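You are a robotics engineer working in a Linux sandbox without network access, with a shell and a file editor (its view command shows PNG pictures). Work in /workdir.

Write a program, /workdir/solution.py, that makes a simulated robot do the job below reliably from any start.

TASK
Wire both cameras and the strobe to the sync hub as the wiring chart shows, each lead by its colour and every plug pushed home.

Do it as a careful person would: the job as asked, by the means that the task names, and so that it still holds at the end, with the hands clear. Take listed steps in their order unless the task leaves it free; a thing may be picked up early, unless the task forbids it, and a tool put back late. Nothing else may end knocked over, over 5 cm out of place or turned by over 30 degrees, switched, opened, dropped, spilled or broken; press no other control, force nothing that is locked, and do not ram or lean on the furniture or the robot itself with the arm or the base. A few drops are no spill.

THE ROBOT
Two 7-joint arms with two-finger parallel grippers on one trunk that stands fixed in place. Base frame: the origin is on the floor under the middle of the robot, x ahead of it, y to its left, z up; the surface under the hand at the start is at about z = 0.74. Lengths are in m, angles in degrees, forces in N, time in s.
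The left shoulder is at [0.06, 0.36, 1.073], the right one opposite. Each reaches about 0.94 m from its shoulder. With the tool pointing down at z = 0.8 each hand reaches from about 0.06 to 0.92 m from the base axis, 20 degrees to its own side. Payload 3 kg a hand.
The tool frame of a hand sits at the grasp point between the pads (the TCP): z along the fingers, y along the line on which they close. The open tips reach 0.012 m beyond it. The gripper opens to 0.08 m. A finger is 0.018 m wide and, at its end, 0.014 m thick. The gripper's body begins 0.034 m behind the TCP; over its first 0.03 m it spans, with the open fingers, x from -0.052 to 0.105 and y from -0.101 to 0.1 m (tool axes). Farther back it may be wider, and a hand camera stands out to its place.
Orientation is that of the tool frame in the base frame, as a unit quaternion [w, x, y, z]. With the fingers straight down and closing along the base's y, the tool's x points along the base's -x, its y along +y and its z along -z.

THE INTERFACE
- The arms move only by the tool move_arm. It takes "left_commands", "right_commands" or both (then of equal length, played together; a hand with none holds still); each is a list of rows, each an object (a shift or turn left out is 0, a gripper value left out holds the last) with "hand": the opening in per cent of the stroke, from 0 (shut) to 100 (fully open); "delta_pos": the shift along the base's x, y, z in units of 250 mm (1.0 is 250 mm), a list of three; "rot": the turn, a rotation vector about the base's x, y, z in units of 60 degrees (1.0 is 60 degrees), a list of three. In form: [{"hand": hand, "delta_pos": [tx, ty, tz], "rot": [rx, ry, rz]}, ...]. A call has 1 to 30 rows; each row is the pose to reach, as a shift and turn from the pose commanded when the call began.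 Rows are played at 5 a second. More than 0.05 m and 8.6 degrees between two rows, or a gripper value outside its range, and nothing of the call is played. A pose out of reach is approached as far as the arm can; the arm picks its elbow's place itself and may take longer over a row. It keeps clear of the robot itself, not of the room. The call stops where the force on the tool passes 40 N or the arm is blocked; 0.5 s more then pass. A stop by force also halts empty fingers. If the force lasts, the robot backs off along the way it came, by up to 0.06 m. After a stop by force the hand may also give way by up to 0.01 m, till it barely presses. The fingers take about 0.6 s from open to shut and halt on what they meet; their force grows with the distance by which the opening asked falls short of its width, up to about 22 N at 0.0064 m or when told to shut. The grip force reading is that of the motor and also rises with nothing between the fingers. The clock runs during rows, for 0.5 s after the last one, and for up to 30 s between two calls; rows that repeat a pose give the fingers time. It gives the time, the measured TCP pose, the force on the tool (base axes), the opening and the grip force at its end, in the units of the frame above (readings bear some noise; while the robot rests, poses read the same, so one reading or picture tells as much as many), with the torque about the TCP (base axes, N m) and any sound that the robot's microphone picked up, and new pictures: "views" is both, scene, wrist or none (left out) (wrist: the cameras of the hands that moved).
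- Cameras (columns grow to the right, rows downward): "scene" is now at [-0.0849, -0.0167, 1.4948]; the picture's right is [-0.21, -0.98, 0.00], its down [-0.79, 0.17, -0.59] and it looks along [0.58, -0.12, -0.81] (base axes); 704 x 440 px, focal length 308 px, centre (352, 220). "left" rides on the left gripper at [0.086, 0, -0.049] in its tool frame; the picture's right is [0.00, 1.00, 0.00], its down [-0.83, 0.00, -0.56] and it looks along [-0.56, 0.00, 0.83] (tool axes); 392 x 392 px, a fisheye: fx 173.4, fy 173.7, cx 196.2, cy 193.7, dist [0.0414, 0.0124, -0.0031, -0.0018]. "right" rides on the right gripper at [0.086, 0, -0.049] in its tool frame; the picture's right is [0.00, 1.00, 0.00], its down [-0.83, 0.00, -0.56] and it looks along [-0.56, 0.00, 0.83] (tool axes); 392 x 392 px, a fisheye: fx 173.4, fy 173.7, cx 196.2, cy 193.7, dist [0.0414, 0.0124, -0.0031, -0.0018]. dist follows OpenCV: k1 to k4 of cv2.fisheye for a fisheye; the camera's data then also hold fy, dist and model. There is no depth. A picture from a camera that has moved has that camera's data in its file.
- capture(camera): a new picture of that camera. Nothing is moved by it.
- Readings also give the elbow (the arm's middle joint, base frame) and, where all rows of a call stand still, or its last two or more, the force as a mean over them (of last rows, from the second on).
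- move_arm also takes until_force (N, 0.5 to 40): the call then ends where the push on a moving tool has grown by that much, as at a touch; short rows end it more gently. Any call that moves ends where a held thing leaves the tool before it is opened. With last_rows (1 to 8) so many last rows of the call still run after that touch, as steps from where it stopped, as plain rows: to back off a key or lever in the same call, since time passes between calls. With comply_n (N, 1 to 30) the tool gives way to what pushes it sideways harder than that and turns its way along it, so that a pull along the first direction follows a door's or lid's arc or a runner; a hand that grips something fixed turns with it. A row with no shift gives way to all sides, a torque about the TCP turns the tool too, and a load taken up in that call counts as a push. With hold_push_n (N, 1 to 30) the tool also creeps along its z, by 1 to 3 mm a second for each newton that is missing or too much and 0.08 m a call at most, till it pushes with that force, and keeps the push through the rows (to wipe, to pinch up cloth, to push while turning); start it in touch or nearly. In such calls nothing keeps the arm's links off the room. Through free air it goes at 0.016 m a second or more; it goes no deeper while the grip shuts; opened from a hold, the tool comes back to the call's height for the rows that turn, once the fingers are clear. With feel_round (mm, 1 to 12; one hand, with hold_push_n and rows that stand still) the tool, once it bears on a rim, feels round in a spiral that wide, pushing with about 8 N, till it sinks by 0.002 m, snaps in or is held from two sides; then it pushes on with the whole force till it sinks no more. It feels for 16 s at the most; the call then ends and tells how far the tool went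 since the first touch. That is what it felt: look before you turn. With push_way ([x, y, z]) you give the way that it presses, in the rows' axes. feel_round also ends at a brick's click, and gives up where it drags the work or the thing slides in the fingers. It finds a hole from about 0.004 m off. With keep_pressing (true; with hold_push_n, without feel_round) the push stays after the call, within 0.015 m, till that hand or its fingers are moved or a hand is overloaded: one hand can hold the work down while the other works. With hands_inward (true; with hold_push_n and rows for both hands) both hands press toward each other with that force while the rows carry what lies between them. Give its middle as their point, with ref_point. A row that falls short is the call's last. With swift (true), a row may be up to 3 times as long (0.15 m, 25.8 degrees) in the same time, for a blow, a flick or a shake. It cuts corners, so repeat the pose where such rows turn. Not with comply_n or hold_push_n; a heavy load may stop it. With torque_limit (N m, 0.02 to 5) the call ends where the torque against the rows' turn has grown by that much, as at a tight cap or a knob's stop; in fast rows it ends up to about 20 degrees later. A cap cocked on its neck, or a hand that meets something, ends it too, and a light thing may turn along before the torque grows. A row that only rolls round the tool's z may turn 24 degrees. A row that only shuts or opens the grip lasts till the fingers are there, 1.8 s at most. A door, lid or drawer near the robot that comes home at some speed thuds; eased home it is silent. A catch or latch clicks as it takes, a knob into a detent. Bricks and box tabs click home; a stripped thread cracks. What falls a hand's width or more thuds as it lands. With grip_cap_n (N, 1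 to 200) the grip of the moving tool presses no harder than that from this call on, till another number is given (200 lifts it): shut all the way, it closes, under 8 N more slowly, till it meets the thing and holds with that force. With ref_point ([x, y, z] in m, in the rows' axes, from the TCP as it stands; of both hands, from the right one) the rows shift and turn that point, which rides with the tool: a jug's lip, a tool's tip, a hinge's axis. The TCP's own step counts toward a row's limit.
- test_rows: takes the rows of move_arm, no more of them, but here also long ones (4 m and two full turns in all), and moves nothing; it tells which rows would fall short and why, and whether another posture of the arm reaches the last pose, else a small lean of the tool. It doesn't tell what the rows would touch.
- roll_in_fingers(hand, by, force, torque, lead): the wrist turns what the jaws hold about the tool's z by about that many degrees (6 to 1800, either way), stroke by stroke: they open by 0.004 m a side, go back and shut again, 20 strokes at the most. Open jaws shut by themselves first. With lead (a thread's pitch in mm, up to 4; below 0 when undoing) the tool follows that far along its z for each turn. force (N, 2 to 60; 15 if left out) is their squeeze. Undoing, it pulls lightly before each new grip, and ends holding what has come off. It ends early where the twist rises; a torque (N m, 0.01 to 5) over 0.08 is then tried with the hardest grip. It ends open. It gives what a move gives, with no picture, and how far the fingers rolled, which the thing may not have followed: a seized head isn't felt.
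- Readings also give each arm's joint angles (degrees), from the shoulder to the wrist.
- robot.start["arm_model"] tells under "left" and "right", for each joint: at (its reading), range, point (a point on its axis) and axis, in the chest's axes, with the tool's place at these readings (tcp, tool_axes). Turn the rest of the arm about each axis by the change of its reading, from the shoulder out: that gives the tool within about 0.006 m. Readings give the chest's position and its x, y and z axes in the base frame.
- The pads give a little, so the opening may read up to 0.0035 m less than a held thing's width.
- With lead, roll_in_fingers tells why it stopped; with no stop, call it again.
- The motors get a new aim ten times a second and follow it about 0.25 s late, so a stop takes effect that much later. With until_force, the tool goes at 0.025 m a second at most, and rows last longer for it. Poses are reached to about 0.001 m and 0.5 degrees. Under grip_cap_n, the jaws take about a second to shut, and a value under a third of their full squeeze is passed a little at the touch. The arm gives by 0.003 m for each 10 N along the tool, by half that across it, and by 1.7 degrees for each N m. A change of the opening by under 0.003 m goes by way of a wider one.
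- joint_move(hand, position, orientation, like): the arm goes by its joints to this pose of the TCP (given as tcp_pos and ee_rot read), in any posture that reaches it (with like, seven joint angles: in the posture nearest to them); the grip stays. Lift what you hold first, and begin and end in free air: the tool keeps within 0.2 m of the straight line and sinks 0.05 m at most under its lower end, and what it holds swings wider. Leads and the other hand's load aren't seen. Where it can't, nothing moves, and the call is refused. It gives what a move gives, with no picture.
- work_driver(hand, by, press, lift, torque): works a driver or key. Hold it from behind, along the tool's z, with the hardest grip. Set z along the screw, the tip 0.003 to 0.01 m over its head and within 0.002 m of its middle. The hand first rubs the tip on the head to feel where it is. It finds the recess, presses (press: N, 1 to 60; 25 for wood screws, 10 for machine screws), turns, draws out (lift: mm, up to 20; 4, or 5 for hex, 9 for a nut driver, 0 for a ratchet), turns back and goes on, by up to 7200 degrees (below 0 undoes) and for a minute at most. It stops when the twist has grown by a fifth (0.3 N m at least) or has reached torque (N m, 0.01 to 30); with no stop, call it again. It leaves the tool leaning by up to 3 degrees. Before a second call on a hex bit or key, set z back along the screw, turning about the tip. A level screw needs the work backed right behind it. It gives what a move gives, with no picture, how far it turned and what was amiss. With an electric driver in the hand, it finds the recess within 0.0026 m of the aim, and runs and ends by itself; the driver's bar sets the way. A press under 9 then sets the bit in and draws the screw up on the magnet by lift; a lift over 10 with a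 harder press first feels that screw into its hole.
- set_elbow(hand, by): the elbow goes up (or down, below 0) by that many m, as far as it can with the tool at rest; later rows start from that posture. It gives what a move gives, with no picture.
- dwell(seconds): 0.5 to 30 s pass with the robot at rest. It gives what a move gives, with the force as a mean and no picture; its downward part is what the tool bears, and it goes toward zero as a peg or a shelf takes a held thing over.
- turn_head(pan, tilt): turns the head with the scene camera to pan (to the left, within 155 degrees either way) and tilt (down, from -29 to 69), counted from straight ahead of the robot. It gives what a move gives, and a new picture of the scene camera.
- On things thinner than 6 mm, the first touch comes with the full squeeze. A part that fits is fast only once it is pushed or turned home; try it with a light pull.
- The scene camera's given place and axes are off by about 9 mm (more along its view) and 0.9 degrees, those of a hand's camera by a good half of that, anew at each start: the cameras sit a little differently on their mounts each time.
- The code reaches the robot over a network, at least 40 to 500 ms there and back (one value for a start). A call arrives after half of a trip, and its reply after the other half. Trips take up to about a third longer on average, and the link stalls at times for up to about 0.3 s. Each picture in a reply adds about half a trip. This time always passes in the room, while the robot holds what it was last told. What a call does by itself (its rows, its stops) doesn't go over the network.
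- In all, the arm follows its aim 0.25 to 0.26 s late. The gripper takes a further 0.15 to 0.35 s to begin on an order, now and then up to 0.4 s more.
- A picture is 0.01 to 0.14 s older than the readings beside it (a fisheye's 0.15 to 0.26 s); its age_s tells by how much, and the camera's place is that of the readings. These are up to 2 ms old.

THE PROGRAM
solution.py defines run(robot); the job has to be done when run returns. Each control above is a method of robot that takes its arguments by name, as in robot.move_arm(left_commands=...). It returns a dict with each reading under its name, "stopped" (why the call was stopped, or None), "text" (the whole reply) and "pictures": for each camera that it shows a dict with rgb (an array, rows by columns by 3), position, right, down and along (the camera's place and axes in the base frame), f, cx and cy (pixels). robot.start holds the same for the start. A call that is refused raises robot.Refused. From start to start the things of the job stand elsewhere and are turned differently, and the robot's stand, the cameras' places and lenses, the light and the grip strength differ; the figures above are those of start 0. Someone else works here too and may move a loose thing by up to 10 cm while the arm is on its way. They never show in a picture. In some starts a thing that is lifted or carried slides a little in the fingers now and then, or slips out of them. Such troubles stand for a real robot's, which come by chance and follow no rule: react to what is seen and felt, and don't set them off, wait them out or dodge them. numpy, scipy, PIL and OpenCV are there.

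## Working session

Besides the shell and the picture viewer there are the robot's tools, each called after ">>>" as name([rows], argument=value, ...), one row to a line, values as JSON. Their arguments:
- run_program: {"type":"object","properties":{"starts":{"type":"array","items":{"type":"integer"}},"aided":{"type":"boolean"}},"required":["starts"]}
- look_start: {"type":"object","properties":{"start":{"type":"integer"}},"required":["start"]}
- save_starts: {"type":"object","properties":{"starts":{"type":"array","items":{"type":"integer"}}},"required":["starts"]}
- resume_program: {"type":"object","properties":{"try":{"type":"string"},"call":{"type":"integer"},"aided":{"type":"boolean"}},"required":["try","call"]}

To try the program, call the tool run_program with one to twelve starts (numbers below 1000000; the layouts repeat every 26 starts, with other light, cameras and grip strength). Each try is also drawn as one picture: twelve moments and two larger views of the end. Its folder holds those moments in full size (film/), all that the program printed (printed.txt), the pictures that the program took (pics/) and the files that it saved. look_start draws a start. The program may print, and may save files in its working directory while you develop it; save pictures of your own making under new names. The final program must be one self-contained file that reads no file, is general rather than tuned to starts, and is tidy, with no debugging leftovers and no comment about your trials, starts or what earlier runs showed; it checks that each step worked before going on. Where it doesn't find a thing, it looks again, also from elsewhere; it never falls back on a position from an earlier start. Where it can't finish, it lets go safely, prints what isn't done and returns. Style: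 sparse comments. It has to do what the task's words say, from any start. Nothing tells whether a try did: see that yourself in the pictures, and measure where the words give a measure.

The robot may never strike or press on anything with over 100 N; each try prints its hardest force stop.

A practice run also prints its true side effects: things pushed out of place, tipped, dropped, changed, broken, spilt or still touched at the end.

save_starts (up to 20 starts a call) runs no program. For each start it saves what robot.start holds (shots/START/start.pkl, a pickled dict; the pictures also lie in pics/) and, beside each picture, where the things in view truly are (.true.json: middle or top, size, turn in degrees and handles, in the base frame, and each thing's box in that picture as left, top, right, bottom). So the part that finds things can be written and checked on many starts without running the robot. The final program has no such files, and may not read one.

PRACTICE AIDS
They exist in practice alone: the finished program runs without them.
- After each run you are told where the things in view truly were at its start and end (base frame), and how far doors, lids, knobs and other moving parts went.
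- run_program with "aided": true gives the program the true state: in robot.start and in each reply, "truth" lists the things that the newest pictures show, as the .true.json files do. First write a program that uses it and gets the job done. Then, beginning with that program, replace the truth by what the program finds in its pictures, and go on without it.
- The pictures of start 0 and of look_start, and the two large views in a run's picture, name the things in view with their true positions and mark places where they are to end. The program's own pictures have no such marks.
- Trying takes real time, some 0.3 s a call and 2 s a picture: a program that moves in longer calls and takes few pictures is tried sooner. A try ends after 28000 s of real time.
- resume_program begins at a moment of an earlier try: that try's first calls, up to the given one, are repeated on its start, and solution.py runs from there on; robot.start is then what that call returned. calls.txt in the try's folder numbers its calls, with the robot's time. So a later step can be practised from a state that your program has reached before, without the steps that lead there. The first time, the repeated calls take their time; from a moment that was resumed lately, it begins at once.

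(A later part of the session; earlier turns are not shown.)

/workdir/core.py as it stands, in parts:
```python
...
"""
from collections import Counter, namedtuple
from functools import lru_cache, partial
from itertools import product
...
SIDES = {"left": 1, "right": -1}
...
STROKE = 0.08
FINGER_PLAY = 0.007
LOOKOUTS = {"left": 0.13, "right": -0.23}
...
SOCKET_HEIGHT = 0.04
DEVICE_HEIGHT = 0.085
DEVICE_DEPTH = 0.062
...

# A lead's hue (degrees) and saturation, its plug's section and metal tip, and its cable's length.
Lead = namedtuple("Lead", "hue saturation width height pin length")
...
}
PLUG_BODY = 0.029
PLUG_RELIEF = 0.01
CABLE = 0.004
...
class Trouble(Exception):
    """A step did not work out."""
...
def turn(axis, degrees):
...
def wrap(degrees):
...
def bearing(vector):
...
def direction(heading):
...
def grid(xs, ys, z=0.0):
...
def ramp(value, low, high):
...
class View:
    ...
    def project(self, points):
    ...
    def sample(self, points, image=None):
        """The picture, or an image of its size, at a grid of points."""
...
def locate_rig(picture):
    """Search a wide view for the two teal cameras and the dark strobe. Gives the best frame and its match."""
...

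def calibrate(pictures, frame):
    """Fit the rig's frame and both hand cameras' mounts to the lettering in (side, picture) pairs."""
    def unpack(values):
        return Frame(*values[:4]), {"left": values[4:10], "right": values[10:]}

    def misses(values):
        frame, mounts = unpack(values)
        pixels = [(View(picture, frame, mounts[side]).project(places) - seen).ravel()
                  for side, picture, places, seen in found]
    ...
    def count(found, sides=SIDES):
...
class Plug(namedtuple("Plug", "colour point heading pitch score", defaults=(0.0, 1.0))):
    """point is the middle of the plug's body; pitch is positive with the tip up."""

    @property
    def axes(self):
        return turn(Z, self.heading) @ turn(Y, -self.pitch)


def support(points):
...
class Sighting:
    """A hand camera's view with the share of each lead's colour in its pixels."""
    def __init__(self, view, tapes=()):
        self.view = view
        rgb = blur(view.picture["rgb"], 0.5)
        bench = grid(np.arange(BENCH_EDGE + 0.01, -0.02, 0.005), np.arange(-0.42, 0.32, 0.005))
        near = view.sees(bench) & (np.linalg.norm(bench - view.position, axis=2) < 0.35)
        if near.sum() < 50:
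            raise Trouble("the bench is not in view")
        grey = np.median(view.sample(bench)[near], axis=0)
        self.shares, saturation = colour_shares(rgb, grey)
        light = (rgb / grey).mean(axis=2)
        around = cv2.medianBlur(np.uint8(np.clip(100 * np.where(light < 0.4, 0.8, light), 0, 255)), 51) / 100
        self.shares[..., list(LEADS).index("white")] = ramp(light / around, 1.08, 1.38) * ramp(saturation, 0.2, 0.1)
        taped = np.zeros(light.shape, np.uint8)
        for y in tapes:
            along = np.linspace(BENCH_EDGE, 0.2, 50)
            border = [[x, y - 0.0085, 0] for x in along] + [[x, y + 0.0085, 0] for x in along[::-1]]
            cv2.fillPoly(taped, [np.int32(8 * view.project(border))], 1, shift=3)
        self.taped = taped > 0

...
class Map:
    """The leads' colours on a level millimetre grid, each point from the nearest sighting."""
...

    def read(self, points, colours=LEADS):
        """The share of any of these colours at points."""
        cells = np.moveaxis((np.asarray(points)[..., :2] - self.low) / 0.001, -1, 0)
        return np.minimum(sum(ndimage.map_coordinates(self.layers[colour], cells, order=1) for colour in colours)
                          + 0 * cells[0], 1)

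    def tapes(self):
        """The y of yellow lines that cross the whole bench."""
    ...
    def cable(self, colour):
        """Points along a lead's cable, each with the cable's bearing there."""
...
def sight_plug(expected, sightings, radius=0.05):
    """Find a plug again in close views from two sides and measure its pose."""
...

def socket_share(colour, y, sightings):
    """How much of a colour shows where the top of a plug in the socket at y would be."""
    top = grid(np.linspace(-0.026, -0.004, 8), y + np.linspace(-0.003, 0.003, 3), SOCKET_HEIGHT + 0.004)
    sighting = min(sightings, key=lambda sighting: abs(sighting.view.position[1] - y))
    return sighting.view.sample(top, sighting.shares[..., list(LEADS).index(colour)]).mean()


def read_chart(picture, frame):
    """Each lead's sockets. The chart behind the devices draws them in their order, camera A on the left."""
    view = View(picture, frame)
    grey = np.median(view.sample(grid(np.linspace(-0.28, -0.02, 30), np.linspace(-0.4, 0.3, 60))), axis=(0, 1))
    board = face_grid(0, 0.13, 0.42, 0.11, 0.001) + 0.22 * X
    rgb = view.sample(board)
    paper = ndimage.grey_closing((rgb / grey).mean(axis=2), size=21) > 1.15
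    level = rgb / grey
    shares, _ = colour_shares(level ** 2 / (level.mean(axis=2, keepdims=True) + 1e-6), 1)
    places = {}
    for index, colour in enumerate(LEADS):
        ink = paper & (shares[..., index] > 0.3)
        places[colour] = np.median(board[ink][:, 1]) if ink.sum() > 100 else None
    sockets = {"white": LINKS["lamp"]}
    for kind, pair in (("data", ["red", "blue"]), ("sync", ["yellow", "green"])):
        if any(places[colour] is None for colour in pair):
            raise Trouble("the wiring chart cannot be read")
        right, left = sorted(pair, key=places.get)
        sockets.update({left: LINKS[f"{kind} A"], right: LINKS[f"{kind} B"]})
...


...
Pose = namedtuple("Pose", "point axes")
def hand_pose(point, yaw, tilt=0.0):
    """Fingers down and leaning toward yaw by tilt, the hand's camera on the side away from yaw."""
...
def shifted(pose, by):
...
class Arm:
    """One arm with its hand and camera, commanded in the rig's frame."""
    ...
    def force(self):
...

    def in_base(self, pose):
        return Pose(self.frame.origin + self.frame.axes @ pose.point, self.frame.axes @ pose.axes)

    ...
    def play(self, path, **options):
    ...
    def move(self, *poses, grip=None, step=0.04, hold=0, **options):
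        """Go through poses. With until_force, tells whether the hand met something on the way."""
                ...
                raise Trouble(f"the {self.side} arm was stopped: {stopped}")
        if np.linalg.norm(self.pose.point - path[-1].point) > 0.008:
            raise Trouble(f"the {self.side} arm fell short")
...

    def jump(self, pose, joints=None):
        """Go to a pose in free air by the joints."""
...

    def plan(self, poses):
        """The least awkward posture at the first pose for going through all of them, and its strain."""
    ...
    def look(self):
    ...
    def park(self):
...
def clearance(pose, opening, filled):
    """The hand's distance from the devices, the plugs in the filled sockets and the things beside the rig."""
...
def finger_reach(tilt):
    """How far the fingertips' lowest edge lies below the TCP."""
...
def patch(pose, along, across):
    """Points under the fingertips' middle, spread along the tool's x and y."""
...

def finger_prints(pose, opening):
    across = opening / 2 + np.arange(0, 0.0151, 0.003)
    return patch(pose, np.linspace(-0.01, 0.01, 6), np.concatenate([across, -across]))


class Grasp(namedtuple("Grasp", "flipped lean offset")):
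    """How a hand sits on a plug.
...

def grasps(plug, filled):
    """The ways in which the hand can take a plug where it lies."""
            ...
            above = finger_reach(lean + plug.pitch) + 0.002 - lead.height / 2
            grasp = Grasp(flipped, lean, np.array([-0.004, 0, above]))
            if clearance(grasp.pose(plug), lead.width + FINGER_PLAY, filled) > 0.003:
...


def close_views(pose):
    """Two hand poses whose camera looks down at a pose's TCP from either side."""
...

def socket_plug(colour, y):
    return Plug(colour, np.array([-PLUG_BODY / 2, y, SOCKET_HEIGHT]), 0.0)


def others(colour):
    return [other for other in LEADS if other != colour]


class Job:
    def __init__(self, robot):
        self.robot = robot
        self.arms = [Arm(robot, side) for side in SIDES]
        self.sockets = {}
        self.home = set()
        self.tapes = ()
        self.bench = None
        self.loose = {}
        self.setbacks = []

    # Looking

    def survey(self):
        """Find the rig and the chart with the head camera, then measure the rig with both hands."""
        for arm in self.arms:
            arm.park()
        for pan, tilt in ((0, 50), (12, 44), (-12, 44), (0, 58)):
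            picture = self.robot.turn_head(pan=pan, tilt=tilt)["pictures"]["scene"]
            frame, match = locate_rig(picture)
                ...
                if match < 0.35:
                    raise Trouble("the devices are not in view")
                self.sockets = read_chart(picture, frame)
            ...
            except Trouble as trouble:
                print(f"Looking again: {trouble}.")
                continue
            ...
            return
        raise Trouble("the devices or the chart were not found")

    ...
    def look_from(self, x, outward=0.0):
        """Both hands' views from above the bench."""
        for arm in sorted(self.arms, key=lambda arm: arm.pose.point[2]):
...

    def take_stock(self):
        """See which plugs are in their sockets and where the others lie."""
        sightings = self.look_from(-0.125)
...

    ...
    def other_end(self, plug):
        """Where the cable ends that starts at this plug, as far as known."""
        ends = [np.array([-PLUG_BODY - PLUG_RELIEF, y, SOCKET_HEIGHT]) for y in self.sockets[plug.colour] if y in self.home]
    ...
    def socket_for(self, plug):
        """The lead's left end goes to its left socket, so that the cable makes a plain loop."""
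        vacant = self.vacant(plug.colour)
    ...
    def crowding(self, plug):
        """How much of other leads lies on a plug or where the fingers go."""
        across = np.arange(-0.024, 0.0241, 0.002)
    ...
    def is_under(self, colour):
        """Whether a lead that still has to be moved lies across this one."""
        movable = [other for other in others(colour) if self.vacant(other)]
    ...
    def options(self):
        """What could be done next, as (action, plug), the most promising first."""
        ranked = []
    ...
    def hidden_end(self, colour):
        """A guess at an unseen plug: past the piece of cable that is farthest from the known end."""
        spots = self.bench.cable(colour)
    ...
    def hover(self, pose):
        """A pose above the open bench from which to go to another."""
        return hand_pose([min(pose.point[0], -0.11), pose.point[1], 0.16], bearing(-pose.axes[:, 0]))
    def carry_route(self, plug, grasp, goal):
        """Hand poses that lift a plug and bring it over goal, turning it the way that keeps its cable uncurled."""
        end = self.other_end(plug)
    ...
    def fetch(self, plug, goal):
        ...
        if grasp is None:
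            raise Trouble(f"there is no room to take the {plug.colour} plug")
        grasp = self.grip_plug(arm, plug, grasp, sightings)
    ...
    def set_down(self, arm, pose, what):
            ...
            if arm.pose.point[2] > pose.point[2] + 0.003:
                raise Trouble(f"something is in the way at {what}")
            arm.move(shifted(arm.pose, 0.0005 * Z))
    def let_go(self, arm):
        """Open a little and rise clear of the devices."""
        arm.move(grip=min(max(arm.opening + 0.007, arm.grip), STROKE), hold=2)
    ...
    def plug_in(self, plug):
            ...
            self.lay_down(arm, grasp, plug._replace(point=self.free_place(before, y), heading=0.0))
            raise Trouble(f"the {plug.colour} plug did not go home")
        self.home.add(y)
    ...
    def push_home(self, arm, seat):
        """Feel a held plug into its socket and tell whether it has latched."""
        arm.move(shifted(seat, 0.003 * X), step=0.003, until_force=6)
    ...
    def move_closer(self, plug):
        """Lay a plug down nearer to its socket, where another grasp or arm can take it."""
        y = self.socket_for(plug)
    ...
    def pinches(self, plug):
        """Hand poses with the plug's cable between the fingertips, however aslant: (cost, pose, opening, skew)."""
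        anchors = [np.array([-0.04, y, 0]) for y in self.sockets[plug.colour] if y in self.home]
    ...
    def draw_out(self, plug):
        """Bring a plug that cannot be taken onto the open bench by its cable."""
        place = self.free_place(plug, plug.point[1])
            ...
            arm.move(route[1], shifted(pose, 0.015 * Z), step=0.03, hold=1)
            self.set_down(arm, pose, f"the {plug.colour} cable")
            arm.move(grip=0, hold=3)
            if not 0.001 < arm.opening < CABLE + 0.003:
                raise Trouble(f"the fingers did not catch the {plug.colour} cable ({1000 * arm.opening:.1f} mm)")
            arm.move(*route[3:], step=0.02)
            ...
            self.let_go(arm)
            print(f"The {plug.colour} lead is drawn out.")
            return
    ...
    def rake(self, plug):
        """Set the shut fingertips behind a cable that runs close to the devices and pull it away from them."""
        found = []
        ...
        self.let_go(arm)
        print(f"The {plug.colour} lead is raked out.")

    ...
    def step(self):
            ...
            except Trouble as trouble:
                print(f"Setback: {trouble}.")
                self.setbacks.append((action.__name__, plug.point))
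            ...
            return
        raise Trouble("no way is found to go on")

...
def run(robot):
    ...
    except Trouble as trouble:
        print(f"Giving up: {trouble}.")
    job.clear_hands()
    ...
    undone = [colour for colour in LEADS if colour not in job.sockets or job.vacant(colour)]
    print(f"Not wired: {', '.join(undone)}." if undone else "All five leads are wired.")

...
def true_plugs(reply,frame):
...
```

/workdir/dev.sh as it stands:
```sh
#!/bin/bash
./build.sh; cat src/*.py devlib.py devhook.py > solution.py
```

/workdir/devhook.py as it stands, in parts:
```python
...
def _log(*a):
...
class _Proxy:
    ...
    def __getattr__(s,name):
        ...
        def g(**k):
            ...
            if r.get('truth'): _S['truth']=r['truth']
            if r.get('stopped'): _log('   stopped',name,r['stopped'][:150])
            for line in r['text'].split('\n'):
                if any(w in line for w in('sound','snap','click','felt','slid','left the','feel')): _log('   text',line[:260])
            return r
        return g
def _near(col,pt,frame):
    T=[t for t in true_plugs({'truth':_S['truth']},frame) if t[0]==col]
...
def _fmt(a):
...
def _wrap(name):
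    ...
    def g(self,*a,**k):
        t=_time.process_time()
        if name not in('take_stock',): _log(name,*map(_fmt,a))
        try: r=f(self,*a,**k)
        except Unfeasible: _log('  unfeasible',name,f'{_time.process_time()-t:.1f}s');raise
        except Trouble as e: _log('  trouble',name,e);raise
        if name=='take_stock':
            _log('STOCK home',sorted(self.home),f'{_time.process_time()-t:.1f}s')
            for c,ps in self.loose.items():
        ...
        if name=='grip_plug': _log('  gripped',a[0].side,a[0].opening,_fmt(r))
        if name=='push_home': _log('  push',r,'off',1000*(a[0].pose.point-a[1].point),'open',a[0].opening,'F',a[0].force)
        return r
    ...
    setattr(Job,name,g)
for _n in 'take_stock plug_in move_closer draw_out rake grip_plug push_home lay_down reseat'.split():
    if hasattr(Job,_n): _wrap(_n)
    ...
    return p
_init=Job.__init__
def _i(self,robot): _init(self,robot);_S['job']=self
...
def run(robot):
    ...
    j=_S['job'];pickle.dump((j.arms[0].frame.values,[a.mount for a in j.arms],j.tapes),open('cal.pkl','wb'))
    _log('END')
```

```bash
cd /workdir && python - <<'E'
def sub(p,a,b,n=1):
    s=open(p).read(); assert s.count(a)>=1,(p,a); open(p,'w').write(s.replace(a,b))
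A='src/a_base.py';C='src/c_leads.py';D='src/d_arms.py';E='src/e_hand.py'
sub(A,"from collections import Counter, namedtuple\nfrom functools import lru_cache, partial","from collections import namedtuple\nfrom functools import lru_cache")
s=open(A).read();i=s.index("# A lead's hue");j=s.index("PLUG_BODY =")
s=s[:i]+'''# A lead's hue (degrees) and saturation; its plug's width, height, opening when gripped and metal tip; its length.
Lead = namedtuple("Lead", "hue saturation width height grip tip length")
LEADS = {
    "red": Lead(1, 0.65, 0.016, 0.014, 0.0153, 0.012, 0.3),
    "blue": Lead(221, 0.7, 0.016, 0.014, 0.0153, 0.012, 0.355),
    "yellow": Lead(48, 0.68, 0.012, 0.012, 0.0107, 0.013, 0.29),
    "green": Lead(127, 0.48, 0.012, 0.012, 0.0107, 0.013, 0.36),
    "white": Lead(None, 0, 0.013, 0.013, 0.0116, 0.009, 0.33),
}
'''+s[j:]
open(A,'w').write(s)
sub(C,"""        light = (rgb / grey).mean(axis=2)
        around""","""        self.light = light = (rgb / grey).mean(axis=2)
        around""")
s=open(C).read();i=s.index("def socket_share");j=s.index("def read_chart")
s=s[:i]+'''def socket_plug(colour, y):
    return Plug(colour, np.array([-PLUG_BODY / 2, y, SOCKET_HEIGHT]), 0.0)


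def nearest_sighting(point, sightings):
    return min(sightings, key=lambda sighting: np.linalg.norm(sighting.view.position - point))


def shows_in_socket(colour, y, sightings):
    """Whether a plug of this colour is seen in the socket at y."""
    def strip(image, offset):
        points = grid(np.linspace(-0.026, -0.006, 8), y + offset + np.linspace(-0.003, 0.003, 3), SOCKET_HEIGHT + 0.003)
        return sighting.view.sample(points, image).mean()

    sighting = nearest_sighting(socket_plug(colour, y).point, sightings)
    if colour == "white":
        return strip(sighting.light, 0) > 1.5 * max(strip(sighting.light, offset) for offset in (-0.016, 0.016))
    return strip(sighting.shares[..., list(LEADS).index(colour)], 0) > 0.25


def lines_up(point, other, sightings):
    """Whether two points show at about the same place."""
    view = nearest_sighting(point, sightings).view
    return np.linalg.norm(view.project(point) - view.project(other)) < 12


'''+s[j:]
s=s.replace('''    def read(self, points, colours=LEADS):
        """The share of any of these colours at points."""''','''    def add_tips(self, plugs):
        """Draw the plugs' metal tips, which have no colour, on a layer of their own."""
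        self.layers["tips"] = np.zeros(self.points.shape[:2], np.float32)
        for plug in plugs:
            lead = LEADS[plug.colour]
            ends = plug.point + np.outer([PLUG_BODY / 2 + 0.003, PLUG_BODY / 2 + lead.tip], direction(plug.heading))
            start, end = np.int32((ends[:, :2] - self.low) / 0.001)[:, ::-1].tolist()
            cv2.line(self.layers["tips"], start, end, 1, round(700 * lead.width))

    def read(self, points, colours):
        """The share of any of these layers at points."""''')
s=s.replace('''        return np.minimum(sum(ndimage.map_coordinates(self.layers[colour], cells, order=1) for colour in colours)
                          + 0 * cells[0], 1)''','''        shares = [ndimage.map_coordinates(self.layers[colour], cells, order=1) for colour in colours]
        return np.minimum(sum(shares, 0 * cells[0]), 1)''')
open(C,'w').write(s)
sub(D,"        if np.linalg.norm(self.pose.point - path[-1].point) > 0.008:","        if poses and np.linalg.norm(self.pose.point - path[-1].point) > 0.008:")
sub(D,"    def jump(self","""    def press(self, rows, **options):
        \"\"\"Push toward the devices. Tells whether a plug was heard to snap in.\"\"\"
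        self.play([self.pose] * rows, hold_push_n=15, push_way=self.frame.axes[:, 0].tolist(), **options)
        return self.heard_snap

    def jump(self""")
sub(D,"    def in_base(self","""    @property
    def heard_snap(self):
        return any(line.startswith("heard") and "snap" in line for line in self.reading["text"].splitlines())

    def in_base(self""")
sub(E,"""def finger_prints(pose, opening):
    across = opening / 2 + np.arange(0, 0.0151, 0.003)""","""def finger_prints(pose, opening, play=0.0):
    \"\"\"Points that the fingertips cover at an opening, and on their way there from play wider.\"\"\"
    across = opening / 2 + np.linspace(0.001, 0.015 + play / 2, 8)""")
E
cat > src/f_job.py <<'E'


# The job

def obstacles(colour):
    return [layer for layer in (*LEADS, "tips") if layer != colour]


def at_height(pose, z):
    return Pose(np.array([*pose.point[:2], z]), pose.axes)


def hover(pose):
    """A pose above the open bench from which to go to another."""
    return hand_pose([min(pose.point[0], -0.11), pose.point[1], 0.16], bearing(-pose.axes[:, 0]))


class Job:
    def __init__(self, robot):
        self.robot = robot
        self.arms = [Arm(robot, side) for side in SIDES]
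        self.sockets = {}
        self.tapes = ()
        self.bench = None
        self.loose = {}
        self.felt = {}
        self.filled = set()
        self.pressed = set()
        self.attempts = []
        self.snag_force = 6

    # Looking

    def survey(self):
        """Find the rig and the chart with the head camera, then measure the rig with both hands."""
        for arm in self.arms:
            arm.park()
        for pan, tilt in ((0, 50), (12, 44), (-12, 44), (0, 58)):
            picture = self.robot.turn_head(pan=pan, tilt=tilt)["pictures"]["scene"]
            frame, match = locate_rig(picture)
            try:
                if match < 0.35:
                    raise Trouble("the devices are not in view")
                self.sockets = read_chart(picture, frame)
                frame, mounts = calibrate([entry for arm in self.arms for entry in self.scan_faces(arm, frame)], frame)
            except Trouble as trouble:
                print(f"Looking again: {trouble}.")
                continue
            for arm in self.arms:
                arm.frame, arm.mount = frame, mounts[arm.side]
            return
        raise Trouble("the devices or the chart were not found")

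    def scan_faces(self, arm, frame):
        arm.frame = frame
        views = [(-0.055, 0.03, 0, 8), (-0.07, 0, 45, 5), (-0.055, -0.12, 0, 8), (-0.07, -0.03, -45, 5),
                 (-0.1, -0.06, -85, 0)]
        arm.jump(hand_pose([-0.11, LOOKOUTS[arm.side], 0.19], 0))
        pictures = []
        for x, outward, yaw, tilt in views:
            arm.move(hand_pose([x, LOOKOUTS[arm.side] + arm.sign * outward, 0.12], arm.sign * yaw, tilt), hold=2)
            pictures.append((arm.side, arm.look().picture))
        arm.move(shifted(arm.pose, 0.05 * Z))
        arm.park()
        return pictures

    def look_from(self, x, outward=0.0):
        """Both hands' views from above the bench."""
        for arm in sorted(self.arms, key=lambda arm: arm.pose.point[2]):
            arm.jump(hand_pose([x, LOOKOUTS[arm.side] + arm.sign * outward, 0.19], 0, -4))
        return [Sighting(arm.look(), self.tapes) for arm in self.arms]

    def take_stock(self):
        """See which plugs are in their sockets and where the others lie."""
        sightings = self.look_from(-0.125)
        if self.bench is None:
            self.tapes = Map(sightings, height=0).tapes()
            sightings = [Sighting(sighting.view, self.tapes) for sighting in sightings]
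        self.bench = Map(sightings)
        self.filled, self.loose = set(), {colour: [] for colour in LEADS}
        self.find_plugs(sightings, [self.bench])
        if any(len(self.loose[colour]) < len(self.vacant(colour)) for colour in LEADS):
            sightings = self.look_from(-0.04, -0.02)
            self.find_plugs(sightings, [Map(sightings, high=(DEVICE_DEPTH, 0.39), height=floor + 0.007)
                                        for floor in (0, DEVICE_HEIGHT)])
        self.bench.add_tips(sum(self.loose.values(), []))

    def find_plugs(self, sightings, maps):
        for colour, known in self.loose.items():
            self.filled |= {y for y in self.sockets[colour] if y in self.felt and shows_in_socket(colour, y, sightings)}
            for layers in maps:
                if len(known) < len(self.vacant(colour)):
                    places = [plug.point for plug in known + self.seated(colour)]
                    known += [plug for plug in layers.plugs(colour)
                              if not any(lines_up(plug.point, place, sightings) for place in places)]
            del known[len(self.vacant(colour)):]

    def vacant(self, colour):
        return [y for y in self.sockets[colour] if y not in self.filled]

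    def seated(self, colour):
        return [socket_plug(colour, y) for y in self.sockets[colour] if y in self.filled]

    # Choosing

    def other_end(self, plug):
        """Where the cable ends that starts at this plug, as far as known."""
        ends = [other.point - 0.025 * X for other in self.seated(plug.colour)]
        ends += [other.point for other in self.loose[plug.colour] if np.linalg.norm(other.point - plug.point) > 0.03]
        return ends[0] if ends else plug.point - LEADS[plug.colour].length * direction(plug.heading)

    def socket_for(self, plug):
        """The lead's left end goes to its left socket, so that the cable makes a plain loop."""
        vacant = self.vacant(plug.colour)
        return max(vacant) if plug.point[1] > self.other_end(plug)[1] else min(vacant)

    def crowding(self, plug):
        """How much of other leads lies on a plug or where the fingers go."""
        across = np.arange(-0.026, 0.0261, 0.002)
        points = plug.point + grid(np.arange(-0.016, 0.0091, 0.002), across) @ plug.axes.T
        return np.average(self.bench.read(points, obstacles(plug.colour)).mean(axis=0), weights=0.04 - np.abs(across))

    def is_under(self, colour):
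        """Whether a lead that still has to be moved lies across this one."""
        movable = [other for other in LEADS if other != colour and self.vacant(other)]
        for point, along in self.bench.cable(colour):
            ahead = point + np.outer([-0.014, -0.01, -0.007, 0.007, 0.01, 0.014], direction(along))
            if np.any((self.bench.read(ahead, [colour]) < 0.25) & (self.bench.read(ahead, movable) > 0.6)):
                return True
        return False

    def tried(self, what, point, radius=0.04):
        return sum(name == what and np.linalg.norm(point - place) < radius for name, place in self.attempts)

    def options(self):
        """What could be done next, as (action, plug), the most promising first."""
        ranked = []
        for colour, plugs in self.loose.items():
            vacant = self.vacant(colour)
            under = bool(vacant) and self.is_under(colour)
            for plug in plugs:
                if not grasps(plug, self.filled):
                    ranked.append((-10 + under + 5 * plug.point[0], self.draw_out, plug))
                    continue
                socket = socket_plug(colour, self.socket_for(plug)).point
                drag = max(0, np.linalg.norm(self.other_end(plug) - socket) - LEADS[colour].length)
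                cost = 25 * self.crowding(plug) + 2 * under - 5 * plug.point[0] + 5 * drag - (len(vacant) == 1)
                ranked += [(cost, self.plug_in, plug), (cost + 3.5, self.move_closer, plug), (6, self.draw_out, plug)]
            if len(plugs) < len(vacant):
                ranked += [(4, self.draw_out, plug) for plug in self.hidden_end(colour)]
        ranked = [(cost + 3 * self.tried((action, plug.colour), plug.point), action, plug) for cost, action, plug in ranked]
        return [entry[1:] for entry in sorted(ranked, key=lambda entry: entry[0])]

    def hidden_end(self, colour):
        """A guess at an unseen plug: past the piece of cable that is farthest from the known end."""
        spots = self.bench.cable(colour)
        if not spots:
            return []
        known = self.loose[colour] + self.seated(colour)
        origin = known[0].point if known else spots[0][0]
        point, along = max(spots, key=lambda spot: np.linalg.norm(spot[0] - origin))
        heading = along if (point - origin) @ direction(along) > 0 else along + 180
        return [Plug(colour, point + 0.03 * direction(heading), heading, score=0)]

    def free_place(self, plug, y):
        """The plug at the clearest place on the open bench near y."""
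        def cost(there):
            return 2 * self.crowding(there) + 0.7 * abs(there.point[1] - y) + 0.4 * abs(there.point[0] + 0.16)

        ys = np.clip(y + np.arange(-0.03, 0.031, 0.015), -0.4, 0.3)
        places = grid(np.arange(-0.25, -0.134, 0.005), ys, LEADS[plug.colour].height / 2).reshape(-1, 3)
        return min((plug._replace(point=point, pitch=0.0) for point in places), key=cost)

    def take_route(self, routes, grip):
        """Of (poses, label) pairs, choose the one that an arm follows best and go to its start."""
        plans = [(*arm.plan(poses), arm, poses, label) for arm in self.arms for poses, label in routes]
        if not plans or min(plan[0] for plan in plans) == np.inf:
            raise Unfeasible
        _, joints, arm, poses, label = min(plans, key=lambda plan: plan[0])
        for other in self.arms:
            if other is not arm:
                other.park()
        arm.jump(poses[0], joints)
        arm.grip = grip
        return arm, poses, label

    # Handling

    def set_down(self, arm, pose, what):
        """Lower the fingers gently round something."""
        arm.move(at_height(pose, max(arm.pose.point[2], pose.point[2] + 0.018)), shifted(pose, 0.018 * Z), step=0.03, hold=1)
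        if arm.move(pose, step=0.003, until_force=3):
            if arm.pose.point[2] > pose.point[2] + 0.003:
                raise Trouble(f"something is in the way at {what}")
            arm.move(shifted(arm.pose, 0.0005 * Z))

    def shut_on(self, arm, colour):
        arm.move(grip=0, hold=2)
        if abs(arm.opening - LEADS[colour].grip) > 0.0012:
            raise Trouble(f"the fingers do not hold the {colour} plug squarely")

    def carry(self, arm, route):
        """Take what the hand holds along a route; if the lead catches, put it back."""
        origin, held = arm.pose, arm.opening
        stopped = arm.move(*route, step=0.02, until_force=self.snag_force)
        if arm.opening < 0.4 * held:
            raise Trouble("the lead slipped out of the fingers")
        if stopped:
            self.snag_force = min(self.snag_force + 2, 14)
            self.lay_down(arm, origin)
            raise Trouble("the lead is caught")

    def lay_down(self, arm, pose):
        height = max(arm.pose.point[2], pose.point[2] + 0.03)
        arm.move(at_height(arm.pose, height), at_height(pose, height), step=0.02, until_force=15)
        arm.move(at_height(arm.pose, pose.point[2]), step=0.004, until_force=3)
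        self.let_go(arm)

    def let_go(self, arm):
        """Open a little and rise clear of the devices."""
        arm.move(grip=min(max(arm.opening + 0.007, arm.grip, 0.014), STROKE), hold=2)
        above = at_height(arm.pose, max(arm.pose.point[2] + 0.02, 0.115))
        away = shifted(above, min(-0.09 - above.point[0], 0) * X)
        arm.move(above, at_height(away, max(above.point[2], 0.15)), step=0.03)

    def carry_route(self, plug, grasp, goal):
        """Hand poses that lift a plug and bring it over goal, turning it the way that keeps its cable uncurled."""
        end = self.other_end(plug)
        natural = 90 if self.socket_for(plug) == max(self.sockets[plug.colour]) else -90
        chord = natural + wrap(bearing(plug.point - end) - natural)
        heading = chord + wrap(plug.heading - chord)
        height = max(plug.point[2] + 0.025, 0.066)
        stops = [plug.point * [1, 1, 0] + height * Z, goal.point * [1, 1, 0] + 0.066 * Z]
        if plug.point[2] > DEVICE_HEIGHT:
            stops.insert(1, np.array([-0.08, plug.point[1], height]))
        elif np.linalg.norm(end - goal.point) > LEADS[plug.colour].length + 0.03 and len(self.vacant(plug.colour)) == 2:
            stops.insert(1, np.array([-0.19, goal.point[1] + 0.03 * np.sign(goal.point[1] - end[1]), height]))
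        shares = np.linspace(0, 1, 7)
        points = np.array([np.interp(shares, np.linspace(0, 1, len(stops)), line) for line in np.transpose(stops)]).T
        return [grasp.pose(Plug(plug.colour, point, heading + share ** (len(stops) - 1) * (goal.heading - heading),
                                plug.pitch * (share == 0))) for point, share in zip(points, shares)]

    def fetch(self, plug, goal):
        """Take a plug and bring it over a goal pose. Gives the arm and its grasp."""
        routes = []
        for grasp in grasps(plug, self.filled):
            pose = grasp.pose(plug)
            routes.append(([hover(pose), *close_views(pose), pose, *self.carry_route(plug, grasp, goal),
                            grasp.pose(goal), shifted(grasp.pose(goal), 0.03 * X)], grasp.flipped))
        arm, poses, flipped = self.take_route(routes, LEADS[plug.colour].width + FINGER_PLAY)
        sightings = []
        for pose in poses[1:3]:
            arm.move(pose, hold=2)
            sightings.append(Sighting(arm.look(), self.tapes))
        neighbours = [other for other in sum(self.loose.values(), []) if other is not plug]
        plug = sight_plug(plug, sightings)
        maps = [Map([sighting], plug.point - 0.05, plug.point + 0.05, plug.point[2] - 0.003) for sighting in sightings]
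        for nearby in maps:
            nearby.add_tips(neighbours)
        grasp = self.grip_plug(arm, plug, flipped, maps)
        self.carry(arm, self.carry_route(plug, grasp, goal))
        return arm, grasp

    def grip_plug(self, arm, plug, flipped, maps):
        """Shut the fingers on a plug where they have most room, over a cable that lies beside it. Gives the grasp."""
        def clutter(pose):
            prints = finger_prints(pose, LEADS[plug.colour].width, FINGER_PLAY)
            return np.array([nearby.read(prints, obstacles(plug.colour)) for nearby in maps])

        def cost(grasp):
            pose = grasp.pose(plug)
            return clutter(pose).mean() + 5 * abs(grasp.offset[0] + 0.004) + 0.1 * self.tried("grip", pose.point, 0.003)

        choices = [grasp for along in (-0.004, -0.01, 0.0) for grasp in grasps(plug, self.filled, along)
                   if grasp.flipped == flipped]
        if not choices:
            raise Trouble(f"there is no room to take the {plug.colour} plug")
        grasp = min(choices, key=cost)
        pose = grasp.pose(plug)
        self.attempts.append(("grip", pose.point))
        if np.percentile(clutter(pose), 93, axis=1).max() > 0.5:
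            pose = shifted(pose, 0.0022 * Z)
        self.set_down(arm, pose, f"the {plug.colour} plug")
        self.shut_on(arm, plug.colour)
        return grasp._replace(offset=(arm.pose.point - plug.point) @ plug.axes * [1, 0, 1])

    def plug_in(self, plug):
        y = self.socket_for(plug)
        seated = socket_plug(plug.colour, y)
        before = seated._replace(point=seated.point - (LEADS[plug.colour].tip + 0.012) * X)
        arm, grasp = self.fetch(plug, before)
        self.felt.setdefault(y, y)
        if not self.push_home(arm, grasp.pose(before), grasp.pose(seated)):
            arm.move(shifted(grasp.pose(before), -0.01 * X), step=0.005, until_force=15)
            self.lay_down(arm, grasp.pose(self.free_place(before, y)))
            raise Trouble(f"the {plug.colour} plug did not go home")
        self.felt[y] = arm.pose.point[1]
        self.let_go(arm)
        print(f"A {plug.colour} plug is in its socket.")

    def push_home(self, arm, before, seat):
        """Feel a held plug into its socket and tell whether it has latched."""
        if arm.move(before, step=0.01, until_force=self.snag_force):
            return False
        arm.move(shifted(seat, 0.003 * X), step=0.003, until_force=6)
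        snapped = arm.heard_snap
        for width in (4, 7):
            if arm.press(4, feel_round=width) or snapped:
                return True
        if abs(arm.pose.point[0] - seat.point[0]) > 0.004:
            return False
        return arm.move(shifted(arm.pose, -0.003 * X), step=0.0003, until_force=5)

    def press_again(self, plug):
        """Take a plug in its socket and push it fully home, as a tug on its lead may have eased it out."""
        y = plug.point[1]
        plug = socket_plug(plug.colour, self.felt[y])
        poses = [Grasp(flipped, 8, np.array([-0.009, 0, 0.008])).pose(plug) for flipped in (False, True)]
        routes = [([hover(pose), at_height(pose, 0.13), pose, shifted(pose, 0.01 * X)], pose) for pose in poses]
        arm, _, pose = self.take_route(routes, LEADS[plug.colour].width + FINGER_PLAY + 0.003)
        self.set_down(arm, pose, f"the {plug.colour} plug")
        self.shut_on(arm, plug.colour)
        arm.press(8)
        if arm.pose.point[0] - pose.point[0] < 0.002:
            self.pressed.add(y)
        self.let_go(arm)

    def move_closer(self, plug):
        """Lay a plug down nearer to its socket, where another grasp or arm can take it."""
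        y = self.socket_for(plug)
        turned = plug._replace(heading=45.0 if y == max(self.sockets[plug.colour]) else -45.0)
        for share in (1, 0.6, 0.3):
            goal = self.free_place(turned, plug.point[1] + share * (y - plug.point[1]))
            try:
                arm, grasp = self.fetch(plug, goal)
            except Unfeasible:
                continue
            self.lay_down(arm, grasp.pose(goal))
            return
        raise Unfeasible

    def pinches(self, plug):
        """Hand poses with the plug's cable between the fingertips, however aslant: (cost, pose, opening, skew)."""
        anchors = [other.point - 0.025 * X for other in self.seated(plug.colour)]
        found = []
        for point, along in self.bench.cable(plug.colour):
            distance = np.linalg.norm(point - plug.point)
            if distance < 0.038 or any(np.linalg.norm(point - anchor) < 0.11 for anchor in anchors):
                continue
            for skew, flip, tilt in product(range(-70, 71, 10), (0, 180), (0, 14)):
                opening = (0.01 + 0.018 * abs(np.sin(np.radians(skew)))) / np.cos(np.radians(skew)) + 0.003
                opening = min(opening, STROKE)
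                pose = hand_pose(point * [1, 1, 0], along + skew + flip, tilt)
                pose = shifted(pose, -0.012 * pose.axes[:, 2] * [1, 1, 0] + (finger_reach(tilt) + 0.0005) * Z)
                if clearance(pose, opening, self.filled) > 0.003:
                    span = np.linspace(-1, 1, 31) * (opening / 2 + 0.016)
                    foreign = self.bench.read(patch(pose, np.linspace(-0.012, 0.012, 7), span), obstacles(plug.colour))
                    blocked = self.bench.read(finger_prints(pose, opening + 0.002), [plug.colour])
                    cost = distance + 0.0004 * (abs(skew) + tilt) + 2 * foreign.mean() + 2 * blocked.mean()
                    found.append((cost + 0.06 * self.tried("pinch", pose.point, 0.02), pose, opening, skew))
        return sorted(found, key=lambda entry: entry[0])

    def draw_out(self, plug):
        """Bring a plug that cannot be taken onto the open bench by its cable."""
        place = self.free_place(plug, plug.point[1]).point
        for _, pose, opening, skew in [pinch for pinch in self.pinches(plug) if pinch[0] < 0.3][:12]:
            lever, pull = (pose.point - plug.point) * [1, 1, 0], (place - plug.point) * [1, 1, 0]
            stiff = ramp(np.linalg.norm(lever), 0.16, 0.06)
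            end = place + stiff * lever + (1 - stiff) * np.linalg.norm(lever) * pull / (np.linalg.norm(pull) + 1e-6)
            end = np.clip(end, [-0.26, -0.42, pose.point[2] + 0.003], [-0.125, 0.32, pose.point[2] + 0.003])
            down = Pose(end, turn(Z, -skew) @ pose.axes)
            way = [shifted(pose, 0.03 * Z), Pose(end + 0.03 * Z, pose.axes), shifted(down, 0.03 * Z)]
            try:
                arm, _, _ = self.take_route([([hover(pose), at_height(pose, 0.16), pose, *way, down], None)], opening)
            except Unfeasible:
                continue
            self.attempts.append(("pinch", pose.point))
            self.set_down(arm, pose, f"the {plug.colour} cable")
            arm.move(grip=0, hold=3)
            if not 0.001 < arm.opening < CABLE + 0.003:
                raise Trouble(f"the fingers did not catch the {plug.colour} cable")
            self.carry(arm, way)
            self.lay_down(arm, down)
            print(f"The {plug.colour} lead is drawn out.")
            return
        self.rake(plug)

    def rake(self, plug):
        """Set the shut fingertips behind a cable that runs close to the devices and pull it away from them."""
        found = []
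        for (point, _), behind in product(self.bench.cable(plug.colour), (0.009, 0.0115, 0.014)):
            pose = hand_pose([point[0] + behind, point[1], finger_reach(14) + 0.0005], 0, 14)
            room = clearance(pose, 0, self.filled)
            if point[0] > -0.08 and room > 0.002:
                cost = np.linalg.norm(point - plug.point) - 10 * behind - 5 * min(room, 0.008)
                cost += self.bench.read(finger_prints(pose, 0), self.bench.layers).mean()
                found.append((cost + 0.1 * self.tried("rake", pose.point), pose))
        if not found:
            raise Unfeasible
        pose = min(found, key=lambda entry: entry[0])[1]
        pull = (-0.09 - pose.point[0]) * X
        arm, _, _ = self.take_route([([hover(pose), at_height(pose, 0.16), pose, shifted(pose, pull)], None)], 0)
        self.attempts.append(("rake", pose.point))
        self.set_down(arm, pose, f"the {plug.colour} cable")
        arm.move(shifted(arm.pose, pull), step=0.01, until_force=self.snag_force)
        self.let_go(arm)
        print(f"The {plug.colour} lead is raked out.")

    # The whole

    def attempt(self, action, plug):
        """Carry out an action, recovering from a setback. False if it cannot even be planned."""
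        try:
            action(plug)
        except Unfeasible:
            return False
        except Trouble as trouble:
            print(f"Setback: {trouble}.")
            self.clear_hands()
        self.attempts.append(((action, plug.colour), plug.point))
        return True

    def clear_hands(self):
        for arm in self.arms:
            if arm.pose.point[2] < 0.14:
                self.let_go(arm)

    def work(self):
        self.survey()
        for _ in range(50):
            self.take_stock()
            if len(self.filled & self.pressed) == 10:
                return
            if len(self.filled) == 10:
                for plug in sorted(sum(map(self.seated, LEADS), []), key=lambda plug: plug.point[1]):
                    if plug.point[1] not in self.pressed:
                        self.attempt(self.press_again, plug)
            elif any(self.attempt(action, plug) for action, plug in self.options()):
                self.pressed.clear()
            else:
                raise Trouble("no way is found to go on")
        raise Trouble("too many setbacks")


def run(robot):
    job = Job(robot)
    try:
        job.work()
    except Trouble as trouble:
        print(f"Giving up: {trouble}.")
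    job.clear_hands()
    for arm in job.arms:
        arm.park()
    undone = [colour for colour in LEADS if colour not in job.sockets or job.vacant(colour)]
    print(f"Not wired: {', '.join(undone)}." if undone else "All five leads are wired.")
E
python - <<'E'
def sub(p,a,b,n=1):
    s=open(p).read(); assert s.count(a)>=1,(p,a); open(p,'w').write(s.replace(a,b))
sub('/workdir/src/e_hand.py','def grasps(plug, filled):','def grasps(plug, filled, along=-0.004):')
sub('/workdir/src/e_hand.py','np.array([-0.004, 0, above])','np.array([along, 0, above])')
H='/workdir/devhook.py'
sub(H,"sorted(self.home)","sorted(self.filled)")
sub(H,"('sound','snap','click','felt','slid','left the','feel')","('heard',)")
sub(H,"if r.get('stopped'): _log","if r.get('stopped') and 'as was asked' not in r['stopped'] and 'it sank' not in r['stopped']: _log")
sub(H,"_log('  push',r,'off',1000*(a[0].pose.point-a[1].point),'open',a[0].opening,'F',a[0].force)","_log('  push',r,'off',(1000*(a[0].pose.point-a[2].point)).round(1),'open',a[0].opening)")
sub(H,"grip_plug push_home lay_down reseat","grip_plug push_home lay_down press_again shut_on set_down carry")
sub(H,"if name not in('take_stock',): _log","if name not in('take_stock','shut_on','set_down','carry','push_home','grip_plug'): _log")
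sub(H,"except Trouble as e: _log('  trouble',name,e);raise","""except Trouble as e:
            if not getattr(e,'seen',0): _log('  TROUBLE',name,e,*([a[0].side,a[0].opening,_fmt(a[0].pose),'F',a[0].force.round(1),a[0].joints] if a and isinstance(a[0],Arm) else []),*[_fmt(x) for x in a[1:2] if isinstance(x,Pose)],'pic',_lastpic())
            e.seen=1;raise""")
sub(H,"def _near(","def _lastpic():\n    import glob\n    return max([f[5:-4] for f in glob.glob('pics/*.png')],default='',key=lambda s:(int(s.split('_')[0]),s))\ndef _near(")
sub(H,"f'{_time.process_time()-t:.1f}s')\n            for c","f'{_time.process_time()-t:.1f}s','pic',_lastpic())\n            for c")
sub(H,"_pressmark","") if 0 else None
s=open(H).read()
s=s.replace("_init=Job.__init__","""_press=Arm.press
def _p(self,rows,**k):
    p=self.pose;r=_press(self,rows,**k);_log('   press',k,r,(1000*(self.pose.point-p.point)).round(1));return r
Arm.press=_p
_init=Job.__init__""")
s=s.replace("    _log('END')","""    T=true_plugs(robot.capture(camera='scene'),j.arms[0].frame)
    for t in sorted(T,key=lambda t:-t[1][1]): _log('FINAL',t[0],(1000*t[1]).round(1),round(t[2]),round(t[3]))
    _log('END')""")
open(H,'w').write(s)
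E
cat > lg.sh <<'E'
#!/bin/bash
# lg.sh run : short log
grep -v '^\S* t=\S*      <' runs/$1/log.txt | cut -c1-${2:-210}
E
chmod +x lg.sh; ./dev.sh; python -m pyflakes core.py 2>&1 | head
```

```text
python3.13: No module named pyflakes
```

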